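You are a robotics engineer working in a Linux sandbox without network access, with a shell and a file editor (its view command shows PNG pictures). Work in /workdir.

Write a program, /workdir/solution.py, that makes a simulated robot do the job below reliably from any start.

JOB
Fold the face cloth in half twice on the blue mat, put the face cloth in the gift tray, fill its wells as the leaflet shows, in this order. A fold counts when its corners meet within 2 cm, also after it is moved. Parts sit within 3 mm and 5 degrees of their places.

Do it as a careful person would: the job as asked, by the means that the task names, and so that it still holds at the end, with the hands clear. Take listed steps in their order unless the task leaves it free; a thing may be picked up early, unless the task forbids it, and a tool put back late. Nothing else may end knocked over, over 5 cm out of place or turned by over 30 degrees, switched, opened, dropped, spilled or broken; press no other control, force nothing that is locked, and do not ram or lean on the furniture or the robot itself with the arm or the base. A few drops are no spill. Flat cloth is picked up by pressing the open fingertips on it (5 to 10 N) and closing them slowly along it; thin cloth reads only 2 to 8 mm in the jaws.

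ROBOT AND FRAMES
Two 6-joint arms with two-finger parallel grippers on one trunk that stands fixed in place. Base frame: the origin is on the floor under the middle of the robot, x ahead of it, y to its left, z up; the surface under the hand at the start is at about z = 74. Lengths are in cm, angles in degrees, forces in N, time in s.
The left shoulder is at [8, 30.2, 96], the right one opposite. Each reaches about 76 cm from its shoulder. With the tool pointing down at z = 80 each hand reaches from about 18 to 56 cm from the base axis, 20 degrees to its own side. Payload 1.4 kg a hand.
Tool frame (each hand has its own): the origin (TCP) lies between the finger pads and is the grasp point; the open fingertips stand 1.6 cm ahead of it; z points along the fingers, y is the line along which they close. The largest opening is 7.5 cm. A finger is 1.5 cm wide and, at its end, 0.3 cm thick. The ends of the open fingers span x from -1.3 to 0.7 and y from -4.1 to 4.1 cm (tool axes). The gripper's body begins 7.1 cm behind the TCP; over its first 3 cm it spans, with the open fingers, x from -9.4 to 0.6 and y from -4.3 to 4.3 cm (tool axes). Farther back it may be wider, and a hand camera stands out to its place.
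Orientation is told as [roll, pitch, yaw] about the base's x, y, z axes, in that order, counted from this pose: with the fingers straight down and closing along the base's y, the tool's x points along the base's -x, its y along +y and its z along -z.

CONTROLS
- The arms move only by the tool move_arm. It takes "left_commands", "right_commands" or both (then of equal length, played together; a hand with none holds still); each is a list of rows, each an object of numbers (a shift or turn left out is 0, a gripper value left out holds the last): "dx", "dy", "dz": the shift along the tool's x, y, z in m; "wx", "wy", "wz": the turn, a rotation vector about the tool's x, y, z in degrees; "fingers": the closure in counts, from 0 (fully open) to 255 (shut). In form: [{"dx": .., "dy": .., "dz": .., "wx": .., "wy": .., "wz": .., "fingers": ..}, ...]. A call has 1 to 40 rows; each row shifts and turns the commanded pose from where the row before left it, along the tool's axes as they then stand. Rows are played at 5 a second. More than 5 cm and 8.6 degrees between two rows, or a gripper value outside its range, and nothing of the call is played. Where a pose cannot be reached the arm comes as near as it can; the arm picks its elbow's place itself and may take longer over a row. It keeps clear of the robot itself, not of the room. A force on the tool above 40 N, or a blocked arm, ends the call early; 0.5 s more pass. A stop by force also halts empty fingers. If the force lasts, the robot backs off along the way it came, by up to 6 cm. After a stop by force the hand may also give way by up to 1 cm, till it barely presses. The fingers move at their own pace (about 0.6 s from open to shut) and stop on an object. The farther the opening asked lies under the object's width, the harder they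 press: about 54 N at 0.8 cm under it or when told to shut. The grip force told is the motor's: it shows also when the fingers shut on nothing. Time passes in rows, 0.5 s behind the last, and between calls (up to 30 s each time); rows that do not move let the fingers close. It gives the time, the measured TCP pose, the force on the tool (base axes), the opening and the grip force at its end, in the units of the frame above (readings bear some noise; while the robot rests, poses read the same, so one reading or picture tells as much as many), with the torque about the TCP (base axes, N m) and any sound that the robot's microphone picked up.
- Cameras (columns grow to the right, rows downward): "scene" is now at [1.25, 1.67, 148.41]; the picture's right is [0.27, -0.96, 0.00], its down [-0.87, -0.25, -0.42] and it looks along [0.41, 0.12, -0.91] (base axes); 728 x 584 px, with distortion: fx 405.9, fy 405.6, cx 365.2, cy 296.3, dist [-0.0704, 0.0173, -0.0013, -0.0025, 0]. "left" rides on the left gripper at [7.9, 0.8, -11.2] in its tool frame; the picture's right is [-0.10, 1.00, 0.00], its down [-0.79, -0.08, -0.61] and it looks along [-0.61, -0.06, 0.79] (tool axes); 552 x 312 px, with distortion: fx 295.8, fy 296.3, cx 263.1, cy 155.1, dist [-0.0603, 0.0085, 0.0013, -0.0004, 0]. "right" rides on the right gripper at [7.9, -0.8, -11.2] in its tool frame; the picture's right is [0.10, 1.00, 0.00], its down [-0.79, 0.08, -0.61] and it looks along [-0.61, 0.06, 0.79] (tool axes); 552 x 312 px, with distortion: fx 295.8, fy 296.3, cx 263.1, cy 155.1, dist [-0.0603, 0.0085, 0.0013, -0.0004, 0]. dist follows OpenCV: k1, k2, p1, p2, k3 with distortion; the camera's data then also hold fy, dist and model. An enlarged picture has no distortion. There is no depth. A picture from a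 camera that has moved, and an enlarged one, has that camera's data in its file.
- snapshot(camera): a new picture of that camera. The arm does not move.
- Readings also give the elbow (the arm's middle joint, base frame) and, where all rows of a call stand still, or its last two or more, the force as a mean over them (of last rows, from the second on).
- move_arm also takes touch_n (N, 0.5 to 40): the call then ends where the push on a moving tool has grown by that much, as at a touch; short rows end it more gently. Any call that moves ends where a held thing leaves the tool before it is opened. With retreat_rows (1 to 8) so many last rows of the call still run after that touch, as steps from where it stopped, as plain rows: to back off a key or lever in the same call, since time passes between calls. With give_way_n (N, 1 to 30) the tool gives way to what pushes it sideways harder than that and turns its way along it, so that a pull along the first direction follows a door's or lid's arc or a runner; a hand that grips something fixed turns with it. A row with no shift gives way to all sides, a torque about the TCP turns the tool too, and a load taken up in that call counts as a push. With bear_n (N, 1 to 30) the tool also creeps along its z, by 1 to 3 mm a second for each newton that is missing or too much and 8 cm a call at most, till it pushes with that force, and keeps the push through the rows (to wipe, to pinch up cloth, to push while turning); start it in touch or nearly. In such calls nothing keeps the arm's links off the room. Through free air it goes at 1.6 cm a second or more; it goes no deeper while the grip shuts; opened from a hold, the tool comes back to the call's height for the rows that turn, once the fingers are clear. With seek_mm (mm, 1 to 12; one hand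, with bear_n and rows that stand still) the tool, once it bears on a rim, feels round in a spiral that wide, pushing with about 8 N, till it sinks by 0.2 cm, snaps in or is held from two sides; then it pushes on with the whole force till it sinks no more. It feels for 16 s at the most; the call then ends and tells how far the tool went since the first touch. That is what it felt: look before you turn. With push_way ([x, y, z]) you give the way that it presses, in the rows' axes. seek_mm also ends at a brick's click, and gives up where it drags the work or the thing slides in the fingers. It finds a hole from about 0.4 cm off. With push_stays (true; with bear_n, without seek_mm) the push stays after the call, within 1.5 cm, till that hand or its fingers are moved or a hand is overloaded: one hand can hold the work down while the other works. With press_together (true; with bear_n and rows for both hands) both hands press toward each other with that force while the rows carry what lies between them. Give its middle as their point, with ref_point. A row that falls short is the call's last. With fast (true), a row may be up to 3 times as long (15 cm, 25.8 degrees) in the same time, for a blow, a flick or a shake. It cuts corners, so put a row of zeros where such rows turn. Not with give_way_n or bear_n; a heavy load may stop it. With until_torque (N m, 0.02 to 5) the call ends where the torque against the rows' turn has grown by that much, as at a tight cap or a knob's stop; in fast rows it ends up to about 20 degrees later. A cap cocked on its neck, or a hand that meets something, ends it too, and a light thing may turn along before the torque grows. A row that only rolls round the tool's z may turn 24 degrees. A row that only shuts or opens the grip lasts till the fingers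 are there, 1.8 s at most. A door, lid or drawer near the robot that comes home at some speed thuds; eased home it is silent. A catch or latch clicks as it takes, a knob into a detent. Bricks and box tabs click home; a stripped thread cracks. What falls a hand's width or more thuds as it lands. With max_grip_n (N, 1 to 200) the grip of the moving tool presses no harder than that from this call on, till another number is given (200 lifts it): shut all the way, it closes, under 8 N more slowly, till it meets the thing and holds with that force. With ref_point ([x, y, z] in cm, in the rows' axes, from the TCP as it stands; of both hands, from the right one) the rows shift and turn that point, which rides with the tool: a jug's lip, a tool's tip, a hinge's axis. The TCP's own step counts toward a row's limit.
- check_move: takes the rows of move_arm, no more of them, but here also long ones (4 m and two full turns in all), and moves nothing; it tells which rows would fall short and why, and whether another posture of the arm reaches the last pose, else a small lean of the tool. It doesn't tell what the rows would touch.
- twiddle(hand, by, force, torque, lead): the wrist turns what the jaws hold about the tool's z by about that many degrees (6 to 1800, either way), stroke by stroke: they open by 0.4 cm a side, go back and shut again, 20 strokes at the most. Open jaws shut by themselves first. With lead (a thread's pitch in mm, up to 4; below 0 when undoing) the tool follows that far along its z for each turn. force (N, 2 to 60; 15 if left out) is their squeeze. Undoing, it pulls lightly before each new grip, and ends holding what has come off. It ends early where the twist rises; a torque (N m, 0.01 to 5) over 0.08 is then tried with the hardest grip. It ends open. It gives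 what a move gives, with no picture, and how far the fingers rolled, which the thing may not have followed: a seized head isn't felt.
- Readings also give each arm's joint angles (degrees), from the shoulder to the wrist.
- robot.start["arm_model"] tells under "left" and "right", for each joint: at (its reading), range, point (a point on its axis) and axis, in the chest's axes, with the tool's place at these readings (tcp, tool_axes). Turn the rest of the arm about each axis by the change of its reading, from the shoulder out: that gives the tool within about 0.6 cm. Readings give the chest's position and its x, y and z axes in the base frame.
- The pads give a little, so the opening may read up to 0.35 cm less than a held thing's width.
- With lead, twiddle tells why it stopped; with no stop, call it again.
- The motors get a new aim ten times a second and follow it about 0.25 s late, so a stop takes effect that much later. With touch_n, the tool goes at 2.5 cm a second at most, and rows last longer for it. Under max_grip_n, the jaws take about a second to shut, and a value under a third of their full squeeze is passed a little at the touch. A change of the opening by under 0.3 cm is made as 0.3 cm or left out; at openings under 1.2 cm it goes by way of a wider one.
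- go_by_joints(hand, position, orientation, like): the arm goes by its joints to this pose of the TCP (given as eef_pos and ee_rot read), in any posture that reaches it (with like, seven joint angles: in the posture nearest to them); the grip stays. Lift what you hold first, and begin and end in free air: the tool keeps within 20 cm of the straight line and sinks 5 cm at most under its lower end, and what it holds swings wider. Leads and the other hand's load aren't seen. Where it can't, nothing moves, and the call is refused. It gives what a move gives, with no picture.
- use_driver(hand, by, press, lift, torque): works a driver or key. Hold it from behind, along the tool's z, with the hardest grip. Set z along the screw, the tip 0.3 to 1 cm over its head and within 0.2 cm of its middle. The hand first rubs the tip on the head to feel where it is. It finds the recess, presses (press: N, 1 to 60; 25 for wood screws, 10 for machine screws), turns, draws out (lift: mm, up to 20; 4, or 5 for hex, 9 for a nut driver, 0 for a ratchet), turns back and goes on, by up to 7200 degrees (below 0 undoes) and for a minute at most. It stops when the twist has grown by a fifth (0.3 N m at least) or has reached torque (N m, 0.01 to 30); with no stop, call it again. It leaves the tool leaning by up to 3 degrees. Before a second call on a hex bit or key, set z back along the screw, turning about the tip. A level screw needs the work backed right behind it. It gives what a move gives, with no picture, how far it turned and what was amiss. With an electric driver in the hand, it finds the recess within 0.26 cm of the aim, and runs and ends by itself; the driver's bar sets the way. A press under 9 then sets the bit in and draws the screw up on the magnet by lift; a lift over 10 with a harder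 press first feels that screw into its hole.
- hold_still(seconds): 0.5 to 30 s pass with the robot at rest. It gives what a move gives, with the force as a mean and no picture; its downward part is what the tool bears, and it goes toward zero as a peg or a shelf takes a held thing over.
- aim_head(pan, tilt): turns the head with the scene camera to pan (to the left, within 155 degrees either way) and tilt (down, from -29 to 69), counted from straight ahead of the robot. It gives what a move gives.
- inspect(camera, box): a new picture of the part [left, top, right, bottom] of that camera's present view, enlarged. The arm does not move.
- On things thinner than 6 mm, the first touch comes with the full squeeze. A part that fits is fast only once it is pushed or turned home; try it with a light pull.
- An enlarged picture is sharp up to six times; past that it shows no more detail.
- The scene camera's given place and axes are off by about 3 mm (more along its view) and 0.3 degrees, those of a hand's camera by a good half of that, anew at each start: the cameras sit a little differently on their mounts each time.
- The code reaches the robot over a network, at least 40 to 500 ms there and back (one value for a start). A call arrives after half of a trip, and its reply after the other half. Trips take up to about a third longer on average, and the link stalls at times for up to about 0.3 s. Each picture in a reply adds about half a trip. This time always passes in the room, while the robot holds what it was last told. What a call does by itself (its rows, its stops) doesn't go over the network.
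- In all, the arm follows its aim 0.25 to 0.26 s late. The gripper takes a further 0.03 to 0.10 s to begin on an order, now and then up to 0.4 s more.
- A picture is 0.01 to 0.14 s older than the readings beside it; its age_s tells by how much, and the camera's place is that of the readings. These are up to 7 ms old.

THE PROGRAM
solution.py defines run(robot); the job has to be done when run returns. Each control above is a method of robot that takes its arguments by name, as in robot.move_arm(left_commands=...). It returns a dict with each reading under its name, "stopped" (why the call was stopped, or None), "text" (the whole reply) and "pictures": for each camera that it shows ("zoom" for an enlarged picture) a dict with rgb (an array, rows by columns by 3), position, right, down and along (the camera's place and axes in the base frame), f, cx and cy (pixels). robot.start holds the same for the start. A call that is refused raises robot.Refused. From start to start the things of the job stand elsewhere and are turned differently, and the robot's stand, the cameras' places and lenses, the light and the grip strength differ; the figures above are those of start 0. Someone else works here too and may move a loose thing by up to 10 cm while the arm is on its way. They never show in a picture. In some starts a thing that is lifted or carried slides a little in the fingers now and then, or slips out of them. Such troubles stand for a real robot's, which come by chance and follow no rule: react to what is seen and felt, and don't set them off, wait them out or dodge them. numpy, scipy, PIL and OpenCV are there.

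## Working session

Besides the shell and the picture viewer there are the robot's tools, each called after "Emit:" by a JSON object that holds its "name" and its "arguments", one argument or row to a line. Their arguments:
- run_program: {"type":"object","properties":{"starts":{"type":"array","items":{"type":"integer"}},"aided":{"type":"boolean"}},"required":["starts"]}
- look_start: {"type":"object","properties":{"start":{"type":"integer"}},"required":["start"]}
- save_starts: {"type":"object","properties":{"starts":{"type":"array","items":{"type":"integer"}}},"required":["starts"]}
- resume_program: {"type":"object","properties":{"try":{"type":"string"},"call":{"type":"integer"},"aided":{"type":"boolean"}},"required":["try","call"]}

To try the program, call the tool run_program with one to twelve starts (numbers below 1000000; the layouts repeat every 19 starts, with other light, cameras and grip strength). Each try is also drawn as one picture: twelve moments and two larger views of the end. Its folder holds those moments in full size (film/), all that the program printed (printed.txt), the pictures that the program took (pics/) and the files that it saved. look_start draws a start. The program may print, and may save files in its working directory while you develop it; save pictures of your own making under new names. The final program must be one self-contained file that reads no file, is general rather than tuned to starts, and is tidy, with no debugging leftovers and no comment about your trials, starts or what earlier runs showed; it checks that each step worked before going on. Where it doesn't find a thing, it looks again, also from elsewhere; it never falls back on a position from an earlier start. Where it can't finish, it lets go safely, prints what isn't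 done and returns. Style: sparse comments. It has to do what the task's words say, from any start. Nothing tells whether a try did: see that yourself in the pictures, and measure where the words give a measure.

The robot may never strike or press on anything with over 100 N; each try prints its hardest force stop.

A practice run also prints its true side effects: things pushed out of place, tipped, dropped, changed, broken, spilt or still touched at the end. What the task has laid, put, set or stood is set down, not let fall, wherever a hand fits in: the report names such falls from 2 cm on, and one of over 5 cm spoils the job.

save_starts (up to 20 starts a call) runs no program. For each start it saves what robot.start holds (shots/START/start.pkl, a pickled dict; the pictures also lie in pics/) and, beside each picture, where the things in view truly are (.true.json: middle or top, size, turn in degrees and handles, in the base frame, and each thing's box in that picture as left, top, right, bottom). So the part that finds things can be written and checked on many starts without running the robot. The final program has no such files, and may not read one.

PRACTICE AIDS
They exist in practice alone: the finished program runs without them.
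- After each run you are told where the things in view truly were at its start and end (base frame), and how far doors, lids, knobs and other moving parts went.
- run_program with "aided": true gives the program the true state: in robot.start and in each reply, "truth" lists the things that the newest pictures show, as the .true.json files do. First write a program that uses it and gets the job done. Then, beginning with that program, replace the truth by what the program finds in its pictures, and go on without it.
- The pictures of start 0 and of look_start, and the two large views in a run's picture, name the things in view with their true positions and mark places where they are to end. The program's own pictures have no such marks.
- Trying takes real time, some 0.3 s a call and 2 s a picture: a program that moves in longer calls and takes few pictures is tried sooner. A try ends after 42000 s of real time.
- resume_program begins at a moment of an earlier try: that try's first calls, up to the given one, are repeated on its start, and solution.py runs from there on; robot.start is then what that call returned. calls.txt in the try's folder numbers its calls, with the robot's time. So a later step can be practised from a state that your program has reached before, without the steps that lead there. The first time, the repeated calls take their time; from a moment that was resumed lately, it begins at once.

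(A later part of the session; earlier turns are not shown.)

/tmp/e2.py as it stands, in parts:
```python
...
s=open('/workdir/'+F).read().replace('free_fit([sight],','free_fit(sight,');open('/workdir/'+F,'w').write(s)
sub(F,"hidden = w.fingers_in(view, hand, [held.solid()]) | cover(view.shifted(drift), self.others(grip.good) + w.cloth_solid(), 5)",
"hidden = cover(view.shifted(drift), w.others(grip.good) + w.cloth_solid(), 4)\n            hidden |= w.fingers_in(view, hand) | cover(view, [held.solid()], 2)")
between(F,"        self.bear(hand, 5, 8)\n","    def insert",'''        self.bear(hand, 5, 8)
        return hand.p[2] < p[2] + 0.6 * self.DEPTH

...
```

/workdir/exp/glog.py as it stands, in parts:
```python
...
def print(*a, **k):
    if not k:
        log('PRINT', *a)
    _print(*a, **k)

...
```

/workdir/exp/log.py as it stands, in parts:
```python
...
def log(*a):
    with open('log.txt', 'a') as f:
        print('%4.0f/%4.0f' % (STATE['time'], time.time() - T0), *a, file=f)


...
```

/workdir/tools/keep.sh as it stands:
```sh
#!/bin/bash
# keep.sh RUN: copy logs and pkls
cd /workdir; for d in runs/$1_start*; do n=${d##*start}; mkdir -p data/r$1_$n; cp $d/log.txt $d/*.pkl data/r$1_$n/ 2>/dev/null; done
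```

Emit:
{"name": "run_program", "arguments": {
  "starts": [324,326,329,330,331,332,334,337,339,341,343,345],
  "aided": true
}}

```text
start 324: the program ran to its end; ended at 420 s after 224 calls; force stops 0; side effects: none; picture: runs/041_start324/film.png
truly, at the start (base frame, cm): face cloth middle [34.2, 17.5, 76.2], its own corners [[35.4, 25.1, 74.8], [28.9, 17.5, 74.3], [34.0, 3.3, 74.3], [42.1, 24.9, 74.4]], 33% lying open; blue mat top [52.2, 22.0, 74.0], turned 90.0 degrees; gift tray top [28.3, -13.9, 74.5], turned 93.0 degrees; gift tray middle [34.8, -13.6, 75.4], turned -87.0 degrees; bath oil bottle middle [30.8, 39.8, 77.8], turned 46.0 degrees; balm tin middle [29.3, 50.2, 76.3], turned 160.0 degrees; bath fizzer middle [21.6, 63.4, 76.5], turned 139.0 degrees; lilac soap middle [44.6, 64.3, 77.2], turned 126.0 degrees; nail brush middle [42.6, 43.8, 76.4], turned 56.0 degrees; goods board middle [33.0, 55.0, 74.4], turned -90.0 degrees
truly, at the end (base frame, cm): face cloth middle [33.6, 7.4, 75.4], its own corners [[25.7, 7.7, 77.5], [29.3, 7.2, 74.2], [24.5, 8.1, 75.4], [24.8, 7.1, 76.6]], 26% lying open; blue mat top [52.2, 22.0, 74.0], turned 90.0 degrees; gift tray top [28.3, -13.9, 74.5], turned 93.0 degrees; gift tray middle [34.8, -13.6, 75.4], turned -87.0 degrees; bath oil bottle middle [30.8, 39.8, 77.8], turned 46.0 degrees; balm tin middle [29.3, 50.2, 76.3], turned 160.0 degrees; bath fizzer middle [21.6, 63.4, 76.5], turned 139.0 degrees; lilac soap middle [44.6, 64.3, 77.2], turned 126.0 degrees; nail brush middle [42.6, 43.8, 76.4], turned 56.0 degrees; teal t-shirt middle [37.2, -79.0, 76.2], its own corners (two of the hem, then the upper outer ends) [[32.2, -81.3, 74.3], [37.6, -78.4, 74.2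], [40.5, -85.2, 74.1], [32.8, -67.5, 74.1]], the middle of its top edge [41.8, -75.5, 74.2], 22% lying open

start 326: the program ran to its end; ended at 393 s after 225 calls; force stops 0; side effects: none; picture: runs/041_start326/film.png
truly, at the start (base frame, cm): face cloth middle [38.0, 17.7, 76.2], its own corners [[41.5, 24.7, 74.3], [33.3, 19.3, 74.3], [34.2, 3.9, 74.3], [48.1, 21.7, 74.5]], 33% lying open; blue mat top [52.2, 17.0, 74.0], turned 90.0 degrees; gift tray top [31.8, -14.4, 74.5], turned 75.0 degrees; gift tray middle [38.1, -16.0, 75.4], turned -105.0 degrees; bath oil bottle middle [28.8, 32.2, 77.8], turned -138.0 degrees; balm tin middle [24.7, 39.6, 76.0], turned 166.0 degrees; bath fizzer middle [33.1, 61.0, 76.1], turned 176.0 degrees; lilac soap middle [45.6, 55.7, 77.2], turned -45.0 degrees; nail brush middle [37.7, 32.6, 75.7], turned -44.0 degrees; goods board middle [33.0, 50.0, 74.4], turned -90.0 degrees
truly, at the end (base frame, cm): face cloth middle [40.5, 4.9, 75.3], its own corners [[38.7, -4.0, 75.9], [37.6, -3.2, 74.3], [40.5, -4.0, 74.4], [38.0, -4.5, 74.8]], 27% lying open; blue mat top [52.2, 17.0, 74.0], turned 90.0 degrees; gift tray top [31.8, -14.4, 74.5], turned 75.0 degrees; gift tray middle [38.1, -16.0, 75.4], turned -105.0 degrees; bath oil bottle middle [28.8, 32.2, 77.8], turned -138.0 degrees; balm tin middle [24.7, 39.6, 76.0], turned 166.0 degrees; bath fizzer middle [33.1, 61.0, 76.1], turned 176.0 degrees; lilac soap middle [45.6, 55.7, 77.2], turned -45.0 degrees; nail brush middle [37.7, 32.6, 75.7], turned -44.0 degrees

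start 329: the program ran to its end; ended at 377 s after 214 calls; force stops 0; side effects: none; picture: runs/041_start329/film.png
truly, at the start (base frame, cm): face cloth middle [38.9, 13.5, 76.2], its own corners [[39.0, 21.3, 74.7], [33.6, 13.0, 74.3], [41.7, -0.3, 74.3], [46.5, 21.3, 74.5]], 33% lying open; blue mat top [52.2, 12.0, 74.0], turned 90.0 degrees; gift tray top [30.9, -19.9, 74.5], turned 79.0 degrees; gift tray middle [37.2, -21.2, 75.4], turned -101.0 degrees; bath oil bottle middle [32.7, 29.2, 77.8], turned 142.0 degrees; balm tin middle [43.2, 27.7, 75.4], turned -120.0 degrees; bath fizzer middle [25.2, 49.8, 76.5], turned -57.0 degrees; lilac soap middle [39.6, 54.0, 77.2], turned -158.0 degrees; nail brush middle [43.1, 45.7, 76.6], turned 8.0 degrees; goods board middle [37.8, 46.6, 74.4], turned -83.0 degrees
truly, at the end (base frame, cm): face cloth middle [34.6, 1.4, 75.4], its own corners [[25.6, -0.6, 75.4], [26.1, 4.4, 74.5], [26.3, -2.4, 74.3], [25.1, -0.2, 74.3]], 29% lying open; blue mat top [52.2, 12.0, 74.0], turned 90.0 degrees; gift tray top [30.9, -19.9, 74.5], turned 79.0 degrees; gift tray middle [37.2, -21.2, 75.4], turned -101.0 degrees; bath oil bottle middle [32.7, 29.2, 77.8], turned 142.0 degrees; balm tin middle [43.2, 27.7, 75.4], turned -120.0 degrees; bath fizzer middle [25.2, 49.8, 76.5], turned -57.0 degrees; lilac soap middle [39.6, 54.0, 77.2], turned -158.0 degrees; nail brush middle [43.1, 45.7, 76.6], turned 8.0 degrees

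start 330: the program ran to its end; ended at 276 s after 137 calls; force stops 0; side effects: none; picture: runs/041_start330/film.png
truly, at the start (base frame, cm): face cloth middle [35.1, 10.2, 76.2], its own corners [[35.1, 17.6, 74.3], [30.1, 9.0, 74.3], [39.6, -3.3, 74.3], [41.7, 18.8, 74.4]], 33% lying open; blue mat top [52.2, 17.0, 74.0], turned 90.0 degrees; gift tray top [29.7, -16.2, 74.5], turned 91.0 degrees; gift tray middle [36.2, -16.1, 75.4], turned -89.0 degrees; bath oil bottle middle [37.1, 46.6, 78.7], turned 50.0 degrees; balm tin middle [39.7, 32.8, 75.4], turned -127.0 degrees; bath fizzer middle [46.6, 59.9, 76.1], turned 124.0 degrees; lilac soap middle [38.8, 58.1, 77.2], turned -35.0 degrees; nail brush middle [29.2, 39.3, 76.4], turned 116.0 degrees; goods board middle [35.3, 49.9, 74.4], turned -94.0 degrees
truly, at the end (base frame, cm): face cloth middle [34.7, 2.9, 75.6], its own corners [[26.7, 0.4, 76.3], [25.9, 2.0, 74.3], [25.8, 0.7, 74.4], [25.9, -0.3, 74.9]], 25% lying open; blue mat top [52.2, 17.0, 74.0], turned 90.0 degrees; gift tray top [29.7, -16.2, 74.5], turned 91.0 degrees; gift tray middle [36.2, -16.1, 75.4], turned -89.0 degrees; bath oil bottle middle [37.1, 46.6, 78.7], turned 50.0 degrees; balm tin middle [39.7, 32.8, 75.4], turned -127.0 degrees; bath fizzer middle [46.6, 59.9, 76.1], turned 124.0 degrees; lilac soap middle [38.8, 58.1, 77.2], turned -35.0 degrees; nail brush middle [29.2, 39.3, 76.4], turned 116.0 degrees

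start 331: the program ran to its end; ended at 480 s after 221 calls; force stops 0; side effects: none; picture: runs/041_start331/film.png
truly, at the start (base frame, cm): face cloth middle [34.2, 9.8, 76.2], its own corners [[36.8, 16.9, 74.8], [28.9, 10.5, 74.3], [31.7, -4.2, 74.3], [43.5, 15.4, 74.4]], 33% lying open; blue mat top [52.2, 12.0, 74.0], turned 90.0 degrees; gift tray top [32.2, -21.6, 74.5], turned 91.0 degrees; gift tray middle [38.7, -21.5, 75.4], turned -89.0 degrees; bath oil bottle middle [42.5, 29.4, 77.8], turned 71.0 degrees; balm tin middle [32.7, 27.6, 75.4], turned 137.0 degrees; bath fizzer middle [20.2, 55.8, 76.2], turned -132.0 degrees; lilac soap middle [43.5, 55.9, 77.0], turned -76.0 degrees; nail brush middle [24.9, 33.7, 76.3], turned -118.0 degrees; goods board middle [34.2, 45.4, 74.4], turned -91.0 degrees
truly, at the end (base frame, cm): face cloth middle [32.8, 0.3, 75.5], its own corners [[25.0, -2.0, 76.0], [24.9, -0.8, 74.3], [23.3, -3.8, 74.3], [24.7, -3.6, 75.2]], 27% lying open; blue mat top [52.2, 12.0, 74.0], turned 90.0 degrees; gift tray top [32.2, -21.6, 74.5], turned 91.0 degrees; gift tray middle [38.7, -21.5, 75.4], turned -89.0 degrees; bath oil bottle middle [42.5, 29.4, 77.8], turned 71.0 degrees; balm tin middle [32.7, 27.6, 75.4], turned 137.0 degrees; bath fizzer middle [20.2, 55.8, 76.2], turned -132.0 degrees; lilac soap middle [43.5, 55.9, 77.0], turned -76.0 degrees; nail brush middle [24.9, 33.7, 76.3], turned -118.0 degrees

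start 332: the program ran to its end; ended at 394 s after 201 calls; force stops 0; side effects: none; picture: runs/041_start332/film.png
truly, at the start (base frame, cm): face cloth middle [39.0, 22.8, 76.0], its own corners [[40.0, 30.3, 74.4], [33.3, 22.9, 74.3], [39.5, 8.5, 74.3], [47.5, 30.5, 74.4]], 35% lying open; blue mat top [52.2, 27.0, 74.0], turned 90.0 degrees; gift tray top [29.3, -0.3, 74.5], turned 70.0 degrees; gift tray middle [35.4, -2.5, 75.4], turned -110.0 degrees; bath oil bottle middle [41.9, 60.7, 78.7], turned 41.0 degrees; balm tin middle [44.7, 43.9, 75.4], turned -49.0 degrees; bath fizzer middle [18.2, 61.1, 76.1], turned 58.0 degrees; lilac soap middle [29.8, 70.7, 77.0], turned 80.0 degrees; nail brush middle [31.8, 53.6, 76.6], turned 55.0 degrees; goods board middle [33.0, 60.0, 74.4], turned -90.0 degrees
truly, at the end (base frame, cm): face cloth middle [40.8, 16.2, 75.4], its own corners [[35.3, 10.0, 76.4], [39.8, 11.2, 74.2], [36.0, 8.5, 74.5], [35.7, 8.8, 75.7]], 25% lying open; blue mat top [52.2, 27.0, 74.0], turned 90.0 degrees; gift tray top [29.3, -0.3, 74.5], turned 70.0 degrees; gift tray middle [35.4, -2.5, 75.4], turned -110.0 degrees; bath oil bottle middle [41.9, 60.7, 78.7], turned 41.0 degrees; balm tin middle [44.7, 43.9, 75.4], turned -49.0 degrees; bath fizzer middle [18.2, 61.1, 76.1], turned 58.0 degrees; lilac soap middle [29.8, 70.7, 77.0], turned 80.0 degrees; nail brush middle [31.8, 53.6, 76.6], turned 55.0 degrees; teal t-shirt middle [37.2, -74.0, 76.2], its own corners (two of the hem, then the upper outer ends) [[32.1, -76.3, 74.3], [37.6, -73.4, 74.2], [40.4, -80.2, 74.1], [32.8, -62.5, 74.1]], the middle of its top edge [41.7, -70.5, 74.2], 22% lying open

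start 334: the program ran to its end; ended at 436 s after 213 calls; force stops 0; side effects: none; picture: runs/041_start334/film.png
truly, at the start (base frame, cm): face cloth middle [38.2, 19.2, 76.2], its own corners [[37.5, 26.8, 74.3], [33.0, 17.9, 74.3], [42.8, 5.7, 74.3], [44.3, 28.2, 74.5]], 33% lying open; blue mat top [52.2, 17.0, 74.0], turned 90.0 degrees; gift tray top [26.0, -17.0, 74.5], turned 88.0 degrees; gift tray middle [32.5, -17.3, 75.4], turned -92.0 degrees; bath oil bottle middle [44.3, 44.1, 78.7], turned -103.0 degrees; balm tin middle [29.5, 42.0, 76.3], turned 19.0 degrees; bath fizzer middle [22.0, 57.6, 76.5], turned 40.0 degrees; lilac soap middle [44.4, 57.4, 77.2], turned 151.0 degrees; nail brush middle [44.8, 32.7, 75.7], turned 145.0 degrees; goods board middle [32.6, 49.1, 74.4], turned -88.0 degrees
truly, at the end (base frame, cm): face cloth middle [37.9, 4.3, 75.3], its own corners [[34.9, -3.4, 75.7], [36.8, -3.3, 74.3], [35.4, -4.7, 74.5], [35.5, -4.6, 75.2]], 26% lying open; blue mat top [52.2, 17.0, 74.0], turned 90.0 degrees; gift tray top [26.0, -17.0, 74.5], turned 88.0 degrees; gift tray middle [32.5, -17.3, 75.4], turned -92.0 degrees; bath oil bottle middle [44.3, 44.1, 78.7], turned -103.0 degrees; balm tin middle [29.5, 42.0, 76.3], turned 19.0 degrees; bath fizzer middle [22.0, 57.6, 76.5], turned 40.0 degrees; lilac soap middle [44.4, 57.4, 77.2], turned 151.0 degrees; nail brush middle [44.8, 32.7, 75.7], turned 145.0 degrees

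start 337: the program ran to its end; ended at 451 s after 223 calls; force stops 0; side effects: none; picture: runs/041_start337/film.png
truly, at the start (base frame, cm): face cloth middle [40.7, 14.9, 76.1], its own corners [[43.8, 22.1, 74.5], [35.3, 16.6, 74.3], [37.4, 1.2, 74.3], [50.2, 19.7, 74.4]], 34% lying open; blue mat top [52.2, 17.0, 74.0], turned 90.0 degrees; gift tray top [29.1, -18.8, 74.5], turned 90.0 degrees; gift tray middle [35.6, -18.7, 75.4], turned -90.0 degrees; bath oil bottle middle [36.1, 50.5, 78.7], turned -37.0 degrees; balm tin middle [38.4, 35.0, 75.9], turned 85.0 degrees; bath fizzer middle [31.2, 57.5, 76.5], turned -31.0 degrees; lilac soap middle [43.5, 58.6, 75.2], turned -30.0 degrees; nail brush middle [25.9, 37.6, 76.3], turned 70.0 degrees; goods board middle [34.7, 47.5, 74.4], turned -106.0 degrees; gift set leaflet middle [68.7, 15.8, 87.3], turned -106.0 degrees
truly, at the end (base frame, cm): face cloth middle [34.2, 4.5, 75.5], its own corners [[28.1, -1.1, 75.8], [29.6, -1.3, 74.3], [28.5, -2.1, 74.5], [27.8, -1.4, 74.9]], 25% lying open; blue mat top [52.2, 17.0, 74.0], turned 90.0 degrees; gift tray top [29.1, -18.8, 74.5], turned 90.0 degrees; gift tray middle [35.6, -18.7, 75.4], turned -90.0 degrees; bath oil bottle middle [36.1, 50.5, 78.7], turned -37.0 degrees; balm tin middle [38.4, 35.0, 75.9], turned 85.0 degrees; bath fizzer middle [31.2, 57.5, 76.5], turned -31.0 degrees; lilac soap middle [43.5, 58.6, 75.2], turned -30.0 degrees; nail brush middle [25.9, 37.6, 76.3], turned 70.0 degrees

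start 339: the program ran to its end; ended at 263 s after 149 calls; force stops 0; side effects: none; picture: runs/041_start339/film.png
truly, at the start (base frame, cm): face cloth middle [34.6, 18.7, 76.3], its own corners [[35.7, 26.1, 74.6], [29.8, 18.2, 74.3], [36.5, 4.6, 74.3], [41.9, 26.3, 74.4]], 31% lying open; blue mat top [52.2, 17.0, 74.0], turned 90.0 degrees; gift tray top [26.8, -15.3, 74.5], turned 94.0 degrees; gift tray middle [33.3, -14.8, 75.4], turned -86.0 degrees; bath oil bottle middle [36.0, 32.5, 77.8], turned -102.0 degrees; balm tin middle [28.3, 32.9, 75.4], turned -1.0 degrees; bath fizzer middle [18.6, 51.9, 76.5], turned 138.0 degrees; lilac soap middle [26.0, 55.2, 77.2], turned 159.0 degrees; nail brush middle [43.2, 37.1, 76.3], turned -54.0 degrees; goods board middle [31.5, 48.8, 74.4], turned -90.0 degrees
truly, at the end (base frame, cm): face cloth middle [41.0, 7.6, 75.2], its own corners [[36.3, 1.1, 76.2], [32.2, 2.4, 75.0], [34.9, 0.5, 74.7], [37.1, -0.6, 75.6]], 29% lying open; blue mat top [52.2, 17.0, 74.0], turned 90.0 degrees; gift tray top [26.8, -15.3, 74.5], turned 94.0 degrees; gift tray middle [33.3, -14.8, 75.4], turned -86.0 degrees; bath oil bottle middle [36.0, 32.5, 77.8], turned -102.0 degrees; balm tin middle [28.3, 32.9, 75.4], turned -1.0 degrees; bath fizzer middle [18.6, 51.9, 76.5], turned 138.0 degrees; lilac soap middle [26.0, 55.2, 77.2], turned 159.0 degrees; nail brush middle [43.2, 37.1, 76.3], turned -54.0 degrees; goods board middle [31.5, 48.8, 74.4], turned -90.0 degrees
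Mishap('left hand out of reach, approached as far as the arm can')

start 341: the program ran to its end; ended at 298 s after 155 calls; force stops 0; side effects: none; picture: runs/041_start341/film.png
truly, at the start (base frame, cm): face cloth middle [42.5, 12.4, 76.4], its own corners [[42.9, 20.1, 74.4], [38.2, 11.6, 74.3], [45.6, -1.2, 74.3], [49.3, 20.3, 74.4]], 31% lying open; blue mat top [52.2, 17.0, 74.0], turned 90.0 degrees; gift tray top [29.3, -10.7, 74.5], turned 77.0 degrees; gift tray middle [35.6, -12.1, 75.4], turned -103.0 degrees; bath oil bottle middle [40.2, 32.9, 77.8], turned -117.0 degrees; balm tin middle [43.2, 39.1, 75.9], turned 92.0 degrees; lilac soap middle [47.5, 58.2, 77.0], turned -136.0 degrees; nail brush middle [36.6, 49.2, 76.6], turned 7.0 degrees; goods board middle [33.0, 50.0, 74.4], turned -90.0 degrees; gift set leaflet middle [73.9, 13.0, 87.3], turned -76.0 degrees
truly, at the end (base frame, cm): face cloth middle [38.9, 5.7, 75.7], its own corners [[31.6, 8.7, 76.9], [31.7, 11.0, 74.3], [30.9, 9.3, 74.7], [30.2, 8.6, 75.4]], 24% lying open; blue mat top [52.2, 17.0, 74.0], turned 90.0 degrees; gift tray top [29.3, -10.7, 74.5], turned 77.0 degrees; gift tray middle [35.6, -12.1, 75.4], turned -103.0 degrees; bath oil bottle middle [39.9, 33.2, 77.8], turned -116.0 degrees; balm tin middle [43.2, 39.1, 75.9], turned 92.0 degrees; bath fizzer middle [18.3, 55.4, 76.1], turned 65.0 degrees; lilac soap middle [47.5, 58.2, 77.0], turned -136.0 degrees; nail brush middle [36.6, 49.2, 76.6], turned 7.0 degrees

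start 343: the program ran to its end; ended at 420 s after 222 calls; force stops 0; side effects: none; picture: runs/041_start343/film.png
truly, at the start (base frame, cm): face cloth middle [34.3, 17.5, 76.2], its own corners [[35.4, 25.1, 74.8], [28.9, 17.5, 74.3], [34.0, 3.3, 74.3], [42.2, 24.9, 74.4]], 33% lying open; blue mat top [52.2, 22.0, 74.0], turned 90.0 degrees; gift tray top [28.3, -13.9, 74.5], turned 93.0 degrees; gift tray middle [34.8, -13.6, 75.4], turned -87.0 degrees; bath oil bottle middle [30.9, 39.8, 77.8], turned 45.0 degrees; balm tin middle [29.3, 50.2, 76.3], turned 160.0 degrees; bath fizzer middle [21.6, 63.4, 76.5], turned 139.0 degrees; lilac soap middle [44.6, 64.3, 77.2], turned 126.0 degrees; nail brush middle [42.6, 43.8, 76.4], turned 56.0 degrees; goods board middle [33.0, 55.0, 74.4], turned -90.0 degrees
truly, at the end (base frame, cm): face cloth middle [33.1, 8.5, 75.4], its own corners [[25.5, 6.8, 76.8], [27.7, 5.6, 74.4], [23.9, 6.0, 74.3], [24.8, 5.6, 76.0]], 26% lying open; blue mat top [52.2, 22.0, 74.0], turned 90.0 degrees; gift tray top [28.3, -13.9, 74.5], turned 93.0 degrees; gift tray middle [34.8, -13.6, 75.4], turned -87.0 degrees; bath oil bottle middle [30.9, 39.8, 77.8], turned 45.0 degrees; balm tin middle [29.3, 50.2, 76.3], turned 160.0 degrees; bath fizzer middle [21.6, 63.4, 76.5], turned 139.0 degrees; lilac soap middle [44.6, 64.3, 77.2], turned 126.0 degrees; nail brush middle [42.6, 43.8, 76.4], turned 56.0 degrees; teal t-shirt middle [37.2, -79.0, 76.2], its own corners (two of the hem, then the upper outer ends) [[32.1, -81.3, 74.3], [37.6, -78.4, 74.2], [40.4, -85.2, 74.1], [32.8, -67.5, 74.1]], the middle of its top edge [41.7, -75.5, 74.2], 22% lying open

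start 345: the program ran to its end; ended at 322 s after 201 calls; force stops 0; side effects: none; picture: runs/041_start345/film.png
truly, at the start (base frame, cm): face cloth middle [38.0, 17.7, 76.2], its own corners [[41.5, 24.7, 74.3], [33.3, 19.3, 74.3], [34.2, 3.9, 74.3], [48.1, 21.7, 74.5]], 33% lying open; blue mat top [52.2, 17.0, 74.0], turned 90.0 degrees; gift tray top [31.8, -14.4, 74.5], turned 75.0 degrees; gift tray middle [38.1, -16.0, 75.4], turned -105.0 degrees; bath oil bottle middle [28.8, 32.2, 77.8], turned -138.0 degrees; balm tin middle [24.7, 39.6, 76.0], turned 166.0 degrees; bath fizzer middle [33.1, 61.0, 76.1], turned 176.0 degrees; lilac soap middle [45.6, 55.7, 77.2], turned -45.0 degrees; nail brush middle [37.7, 32.6, 75.7], turned -44.0 degrees; goods board middle [33.0, 50.0, 74.4], turned -90.0 degrees
truly, at the end (base frame, cm): face cloth middle [40.1, 3.4, 75.4], its own corners [[31.5, 1.1, 75.1], [33.1, -0.3, 74.3], [32.9, -1.8, 74.7], [31.3, -0.6, 74.7]], 26% lying open; blue mat top [52.2, 17.0, 74.0], turned 90.0 degrees; gift tray top [31.8, -14.4, 74.5], turned 75.0 degrees; gift tray middle [38.1, -16.0, 75.4], turned -105.0 degrees; bath oil bottle middle [28.8, 32.2, 77.8], turned -138.0 degrees; balm tin middle [24.7, 39.6, 76.0], turned 166.0 degrees; bath fizzer middle [33.1, 61.0, 76.1], turned 176.0 degrees; lilac soap middle [45.6, 55.7, 77.2], turned -45.0 degrees; nail brush middle [37.7, 32.6, 75.7], turned -44.0 degrees
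```

```bash
cd /workdir && tools/keep.sh 041 && cat > tools/t117.py <<'Q'
import glob,re,sys,numpy as np
np.set_printoptions(precision=1,suppress=True,linewidth=200,floatmode='fixed',sign=' ')
for r in sorted(sum((glob.glob('data/r%s_*'%n) for n in sys.argv[1:]),[])):
    for l in open(r+'/log.txt'):
        if '## cycle' in l:
            w=l.split('## cycle')[1].split();x=np.array(w[-12:],float);d=x[6:]-x[:6]
            print(r[-3:],*[s.rjust(4) for s in w[:-12]],'from',x[:6],'da',d[::2],'db',d[1::2])
        elif '## mishap' in l or '## skip' in l: print(r[-3:],l[10:80].strip())
Q
python3 tools/t117.py 041
```

```text
324 near  4.2  -20   12   25 left    0 1.29 from [ 0.0  0.9 -0.0  2.1  0.0  1.0] da [ 0.6  0.4  0.5] db [-0.3 -0.2 -0.4]
324 near  4.2  -20  -12  -20 right   15 1.26 from [ 0.7  0.5  0.7  1.8  0.6  0.5] da [ 0.4 -0.0  0.8] db [ 0.5 -0.2 -0.1]
324 near  7.0  -20  -12  -20 right   15 1.15 from [ 1.5  0.3  1.3  1.1  1.4 -0.3] da [-0.5  0.0  0.6] db [ 0.4  0.5  0.7]
324 near  4.2    0  -12   25 left    0 1.26 from [ 1.1  0.5  1.6  1.4  2.1  0.0] da [-0.6 -0.1 -0.2] db [-0.2  0.1 -0.3]
324  far  4.2    0    0   25 right    0 1.04 from [ 0.6  0.2  1.8  1.1  1.8 -0.6] da [-3.7 -3.9 -4.0] db [ 3.5  2.8  3.4]
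326 near  7.0    0   12   25 left  -30 1.40 from [-0.0  1.5  0.2  1.6  0.8  0.9] da [ 1.9  1.4  0.5] db [ 0.1  0.6  0.5]
326 near  7.0   20    0   25 left    0 1.16 from [ 1.3  2.1  0.9  2.6  0.9  1.7] da [ 1.0  0.7  0.5] db [-0.7 -0.1 -0.3]
326 near  7.0   20  -12   25 left    0 1.12 from [ 2.0  1.9  1.1  2.8  1.1  1.7] da [ 0.5  0.0 -0.2] db [ 0.1 -0.4 -0.5]
326 near  4.2    0   12   25 left  -15 1.30 from [ 2.4  2.1  0.9  2.4  0.8  1.2] da [ 0.7  0.7  1.0] db [ 0.9  0.6  0.6]
326  far  4.2    0    0   25 left  -15 1.09 from [ 3.3  2.8  1.8  2.9  1.9  1.7] da [-1.1 -2.0 -1.3] db [-0.8 -1.6 -0.5]
329 near  7.0  -20  -12   25 left    0 1.20 from [ 0.3  1.3 -0.8  1.1 -0.3  0.1] da [ 1.1  0.9  1.0] db [ 0.7  0.3 -0.1]
329 near  7.0    0   12  -20 right   15 1.23 from [ 1.9  1.5  0.5  1.3  0.7 -0.2] da [-1.3 -1.6 -1.2] db [ 0.1  0.5  1.1]
329 near  4.2  -20  -12   25 right    0 1.45 from [ 0.5  1.6 -1.2  1.8 -0.5  0.9] da [-1.5 -1.1 -1.2] db [-0.3 -1.1 -1.2]
329 near  7.0    0    0  -20 right   15 1.45 from [-0.4  1.6 -1.9  1.5 -1.7  0.5] da [ 0.7  0.6  0.9] db [ 0.2  0.2  0.3]
329  far  4.2    0    0   25 right    0 1.05 from [ 0.3  1.8 -1.3  1.7 -0.8  0.7] da [ 4.4  3.6  3.8] db [ 3.1  2.4  3.3]
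330 near  4.2  -20   12  -20 right   15 1.13 from [-0.2  0.9 -0.5  1.3  0.1  0.1] da [ 0.1  0.5  0.7] db [ 0.4  1.0  1.5]
330 ## mishap the folded cloth does not lie square
330 ## mishap the folded cloth does not lie square
330 ## mishap the folded cloth does not lie square
330 ## mishap the folded cloth does not lie square
331 near  4.2  -20    0  -20 right   15 1.26 from [-0.3  0.5 -0.2  0.4 -0.1 -0.9] da [ 0.7  1.1  1.9] db [ 0.2  0.5  0.1]
331 near  4.2   20  -12   25 left    0 1.26 from [ 0.7  0.4  1.2  0.3  1.2 -1.5] da [-0.3  0.3  0.1] db [-0.3 -0.4 -0.5]
331 near  4.2   20    0   25 left    0 1.13 from [ 0.4  0.1  1.6 -0.1  1.2 -2.0] da [ 0.4  0.1 -0.1] db [ 1.0  1.0  1.1]
331 near  4.2    0   12  -20 right   15 1.21 from [ 0.7  1.2  1.6  1.0  1.2 -0.8] da [-1.3 -1.7 -1.2] db [-0.3 -0.4 -0.8]
331  far  4.2    0    0   25 right    0 1.06 from [-0.3  1.0  0.1  0.6 -0.3 -1.6] da [ 1.0  1.5  1.1] db [ 2.3  1.7  2.5]
332 ## skip
332 near  4.2  -20   12   25 left    0 1.23 from [-0.1  1.0  0.3  1.5 -0.0  0.2] da [ 0.7  0.5  0.8] db [-0.8 -0.8 -0.7]
332 near  4.2    0    0   25 left    0 1.16 from [ 0.6  0.1  1.0  0.5  0.7 -0.7] da [-0.3 -0.3 -0.2] db [-0.2 -0.4 -0.8]
332 near  7.0   20    0   25 left    0 1.10 from [ 0.3 -0.2  0.7 -0.1  0.3 -1.5] da [ 0.8  0.6  0.2] db [ 1.0  1.0  0.9]
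332  far  4.2    0    0   25 left    0 1.12 from [ 0.9  1.1  1.0  1.2  0.7 -0.5] da [-4.5 -4.9 -5.1] db [ 1.9  1.4  1.9]
334 near  4.2  -20   12   25 left    0 1.22 from [-0.2  0.8  0.0  1.1  0.0 -0.4] da [-0.2  0.0  0.1] db [-0.5  0.0 -0.3]
334 near  4.2    0   12   25 left    0 1.28 from [-0.3  0.4  0.3  1.0 -0.0 -0.7] da [-1.0 -1.5 -1.5] db [-0.3 -0.4  0.1]
334 near  4.2    0   12  -20 left  -30 1.24 from [-1.3  0.0 -1.2  0.5 -1.5 -0.7] da [ 1.7  2.5  3.1] db [-0.1  0.3  0.3]
334 near  7.0   20  -12   25 left    0 1.17 from [ 0.4 -0.0  1.2  1.0  1.6 -0.3] da [-0.0 -0.1 -1.4] db [ 0.1  0.2 -0.3]
334  far  4.2    0    0   25 left  -15 1.17 from [ 0.4  0.1  0.9  1.3  0.3 -0.5] da [-2.2 -2.6 -2.1] db [ 0.7 -0.5 -0.0]
337 near  4.2  -20    0   25 right    0 1.24 from [ 0.1  1.4  0.2  1.0  1.4 -0.6] da [ 0.1  0.2 -0.3] db [-0.6 -0.5 -0.2]
337 near  4.2  -20   12   25 left    0 1.24 from [ 0.5  0.7  0.6  0.4  0.9 -1.1] da [-0.4 -0.4  0.3] db [-0.3 -0.2  0.4]
337 near  4.2    0    0   25 left    0 1.40 from [ 0.2  0.4  0.3  0.1  1.0 -0.9] da [ 0.9  0.7  0.4] db [ 0.3  0.4  0.2]
337 near  4.2   20   12   25 left    0 1.26 from [ 1.1  0.7  1.0  0.5  1.5 -0.6] da [-0.3 -0.1 -0.5] db [ 0.2  0.2  0.2]
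337  far  4.2    0    0   25 right   15 1.20 from [ 0.7  1.0  0.8  0.8  0.9 -0.3] da [-1.5 -2.5 -2.4] db [ 0.1 -0.1  0.6]
339 near  4.2   20    0   25 left    0 1.28 from [-0.3  0.8  0.0  1.4  0.1 -0.2] da [ 0.9  2.2  1.8] db [ 0.0  0.4  0.3]
339 ## mishap left hand out of reach, approached as far as the arm can
341 near  4.2  -20  -12   25 right   15 1.29 from [ 0.1  0.7 -0.3  1.4 -0.1  0.2] da [ 0.1  0.1  0.6] db [-0.8 -1.4 -1.9]
341 near  4.2  -20  -12   25 left    0 1.25 from [ 0.1 -0.1 -0.2  0.1 -0.3 -1.7] da [ 0.4  0.7  1.8] db [ 1.9  2.7  3.5]
341 ## mishap the folded cloth does not lie square
341 ## mishap the folded cloth does not lie square
341 ## mishap the folded cloth does not lie square
343 near  4.2   20    0   25 left    0 1.29 from [ 0.2  1.3 -0.3  1.4  0.0  0.3] da [ 0.3  1.3  1.2] db [-0.2 -0.2 -0.6]
343 near  4.2  -20    0   25 left    0 1.15 from [ 0.6  1.0  1.0  1.1  1.2 -0.4] da [-0.1  0.0  0.8] db [ 0.2  0.3  0.5]
343 near  4.2   20    0   25 left    0 1.13 from [ 1.0  0.9  1.6  0.8  1.8 -0.8] da [-0.4 -0.1 -0.4] db [-0.1 -0.1 -0.0]
343 near  4.2    0  -12   25 left    0 1.25 from [ 0.5  0.9  1.4  0.9  1.5 -0.6] da [-0.2 -0.3  0.1] db [-0.2  0.1 -0.3]
343  far  4.2    0    0   25 right    0 1.22 from [ 0.5  0.5  1.4  0.7  1.3 -1.2] da [-3.6 -3.6 -3.8] db [ 1.6  1.2  1.7]
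345 near  7.0    0  -12   25 left  -15 1.34 from [-0.1  1.1 -0.2  1.3  0.2  0.1] da [ 1.4  0.4 -0.1] db [-0.1 -0.6 -1.3]
345 near  4.2  -20  -12   25 right    0 1.22 from [ 1.3  1.0  0.3  0.8  0.1 -1.2] da [-0.2 -0.4  0.1] db [ 0.7  0.4 -0.2]
345 ## skip
345 near  7.0    0    0   25 right   15 1.34 from [ 1.7  1.1  0.4  1.1 -0.5 -1.4] da [ 1.2  1.0  0.7] db [ 0.7  0.3  0.2]
345  far  4.2    0    0   25 right   15 1.34 from [ 2.8  1.9  1.3  1.5  0.3 -1.2] da [-2.3 -2.8 -2.4] db [-0.5 -0.4  0.7]
```

```bash
cd /workdir && wc -l src/*.py && cat tools/build.sh && cat tools/full.sh && cat src/z_run.py
```

```text
   136 src/a_geom.py
    86 src/b_kin.py
   187 src/c_motion.py
   223 src/d_wood.py
    50 src/e_colour.py
   304 src/f_goods.py
   125 src/g_clothsee.py
    77 src/h_room.py
   256 src/i_worker.py
   461 src/j_cloth.py
   352 src/k_pack.py
    17 src/z_run.py
  2274 total
#!/bin/bash
# usage: build.sh files...   (concatenate into solution.py)
cd /workdir; cat "$@" > solution.py; python3 -m py_compile solution.py && wc -l solution.py
#!/bin/bash
# whole program + logging -> solution.py
cd /workdir; cat src/*.py exp/log.py exp/glog.py exp/full.py "$@" > solution.py; python3 -m py_compile solution.py && wc -l solution.py; python3 -m pyflakes solution.py 2>/dev/null | head


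def run(robot):
    worker = Worker(robot)
    folder, packer = Folder(worker), Packer(worker)
    try:
        worker.get_ready()
        folder.fold_and_pack()
        packer.fill_wells()
        print('The cloth is folded and in the tray, and the wells are filled.')
    except (Mishap, robot.Refused) as mishap:
        left = ['first fold', 'second fold'][folder.done:] + ['cloth into the tray'] * (not worker.cloth_packed)
        left += ['%s into its well' % good.name for good in worker.goods if good not in worker.packed]
        print('Stopped, as %s. Not done: %s.' % (mishap, ', '.join(left)))
        for tidy in (packer.put_away, packer.back_off):
            with suppress(Mishap, robot.Refused):
                tidy()
```

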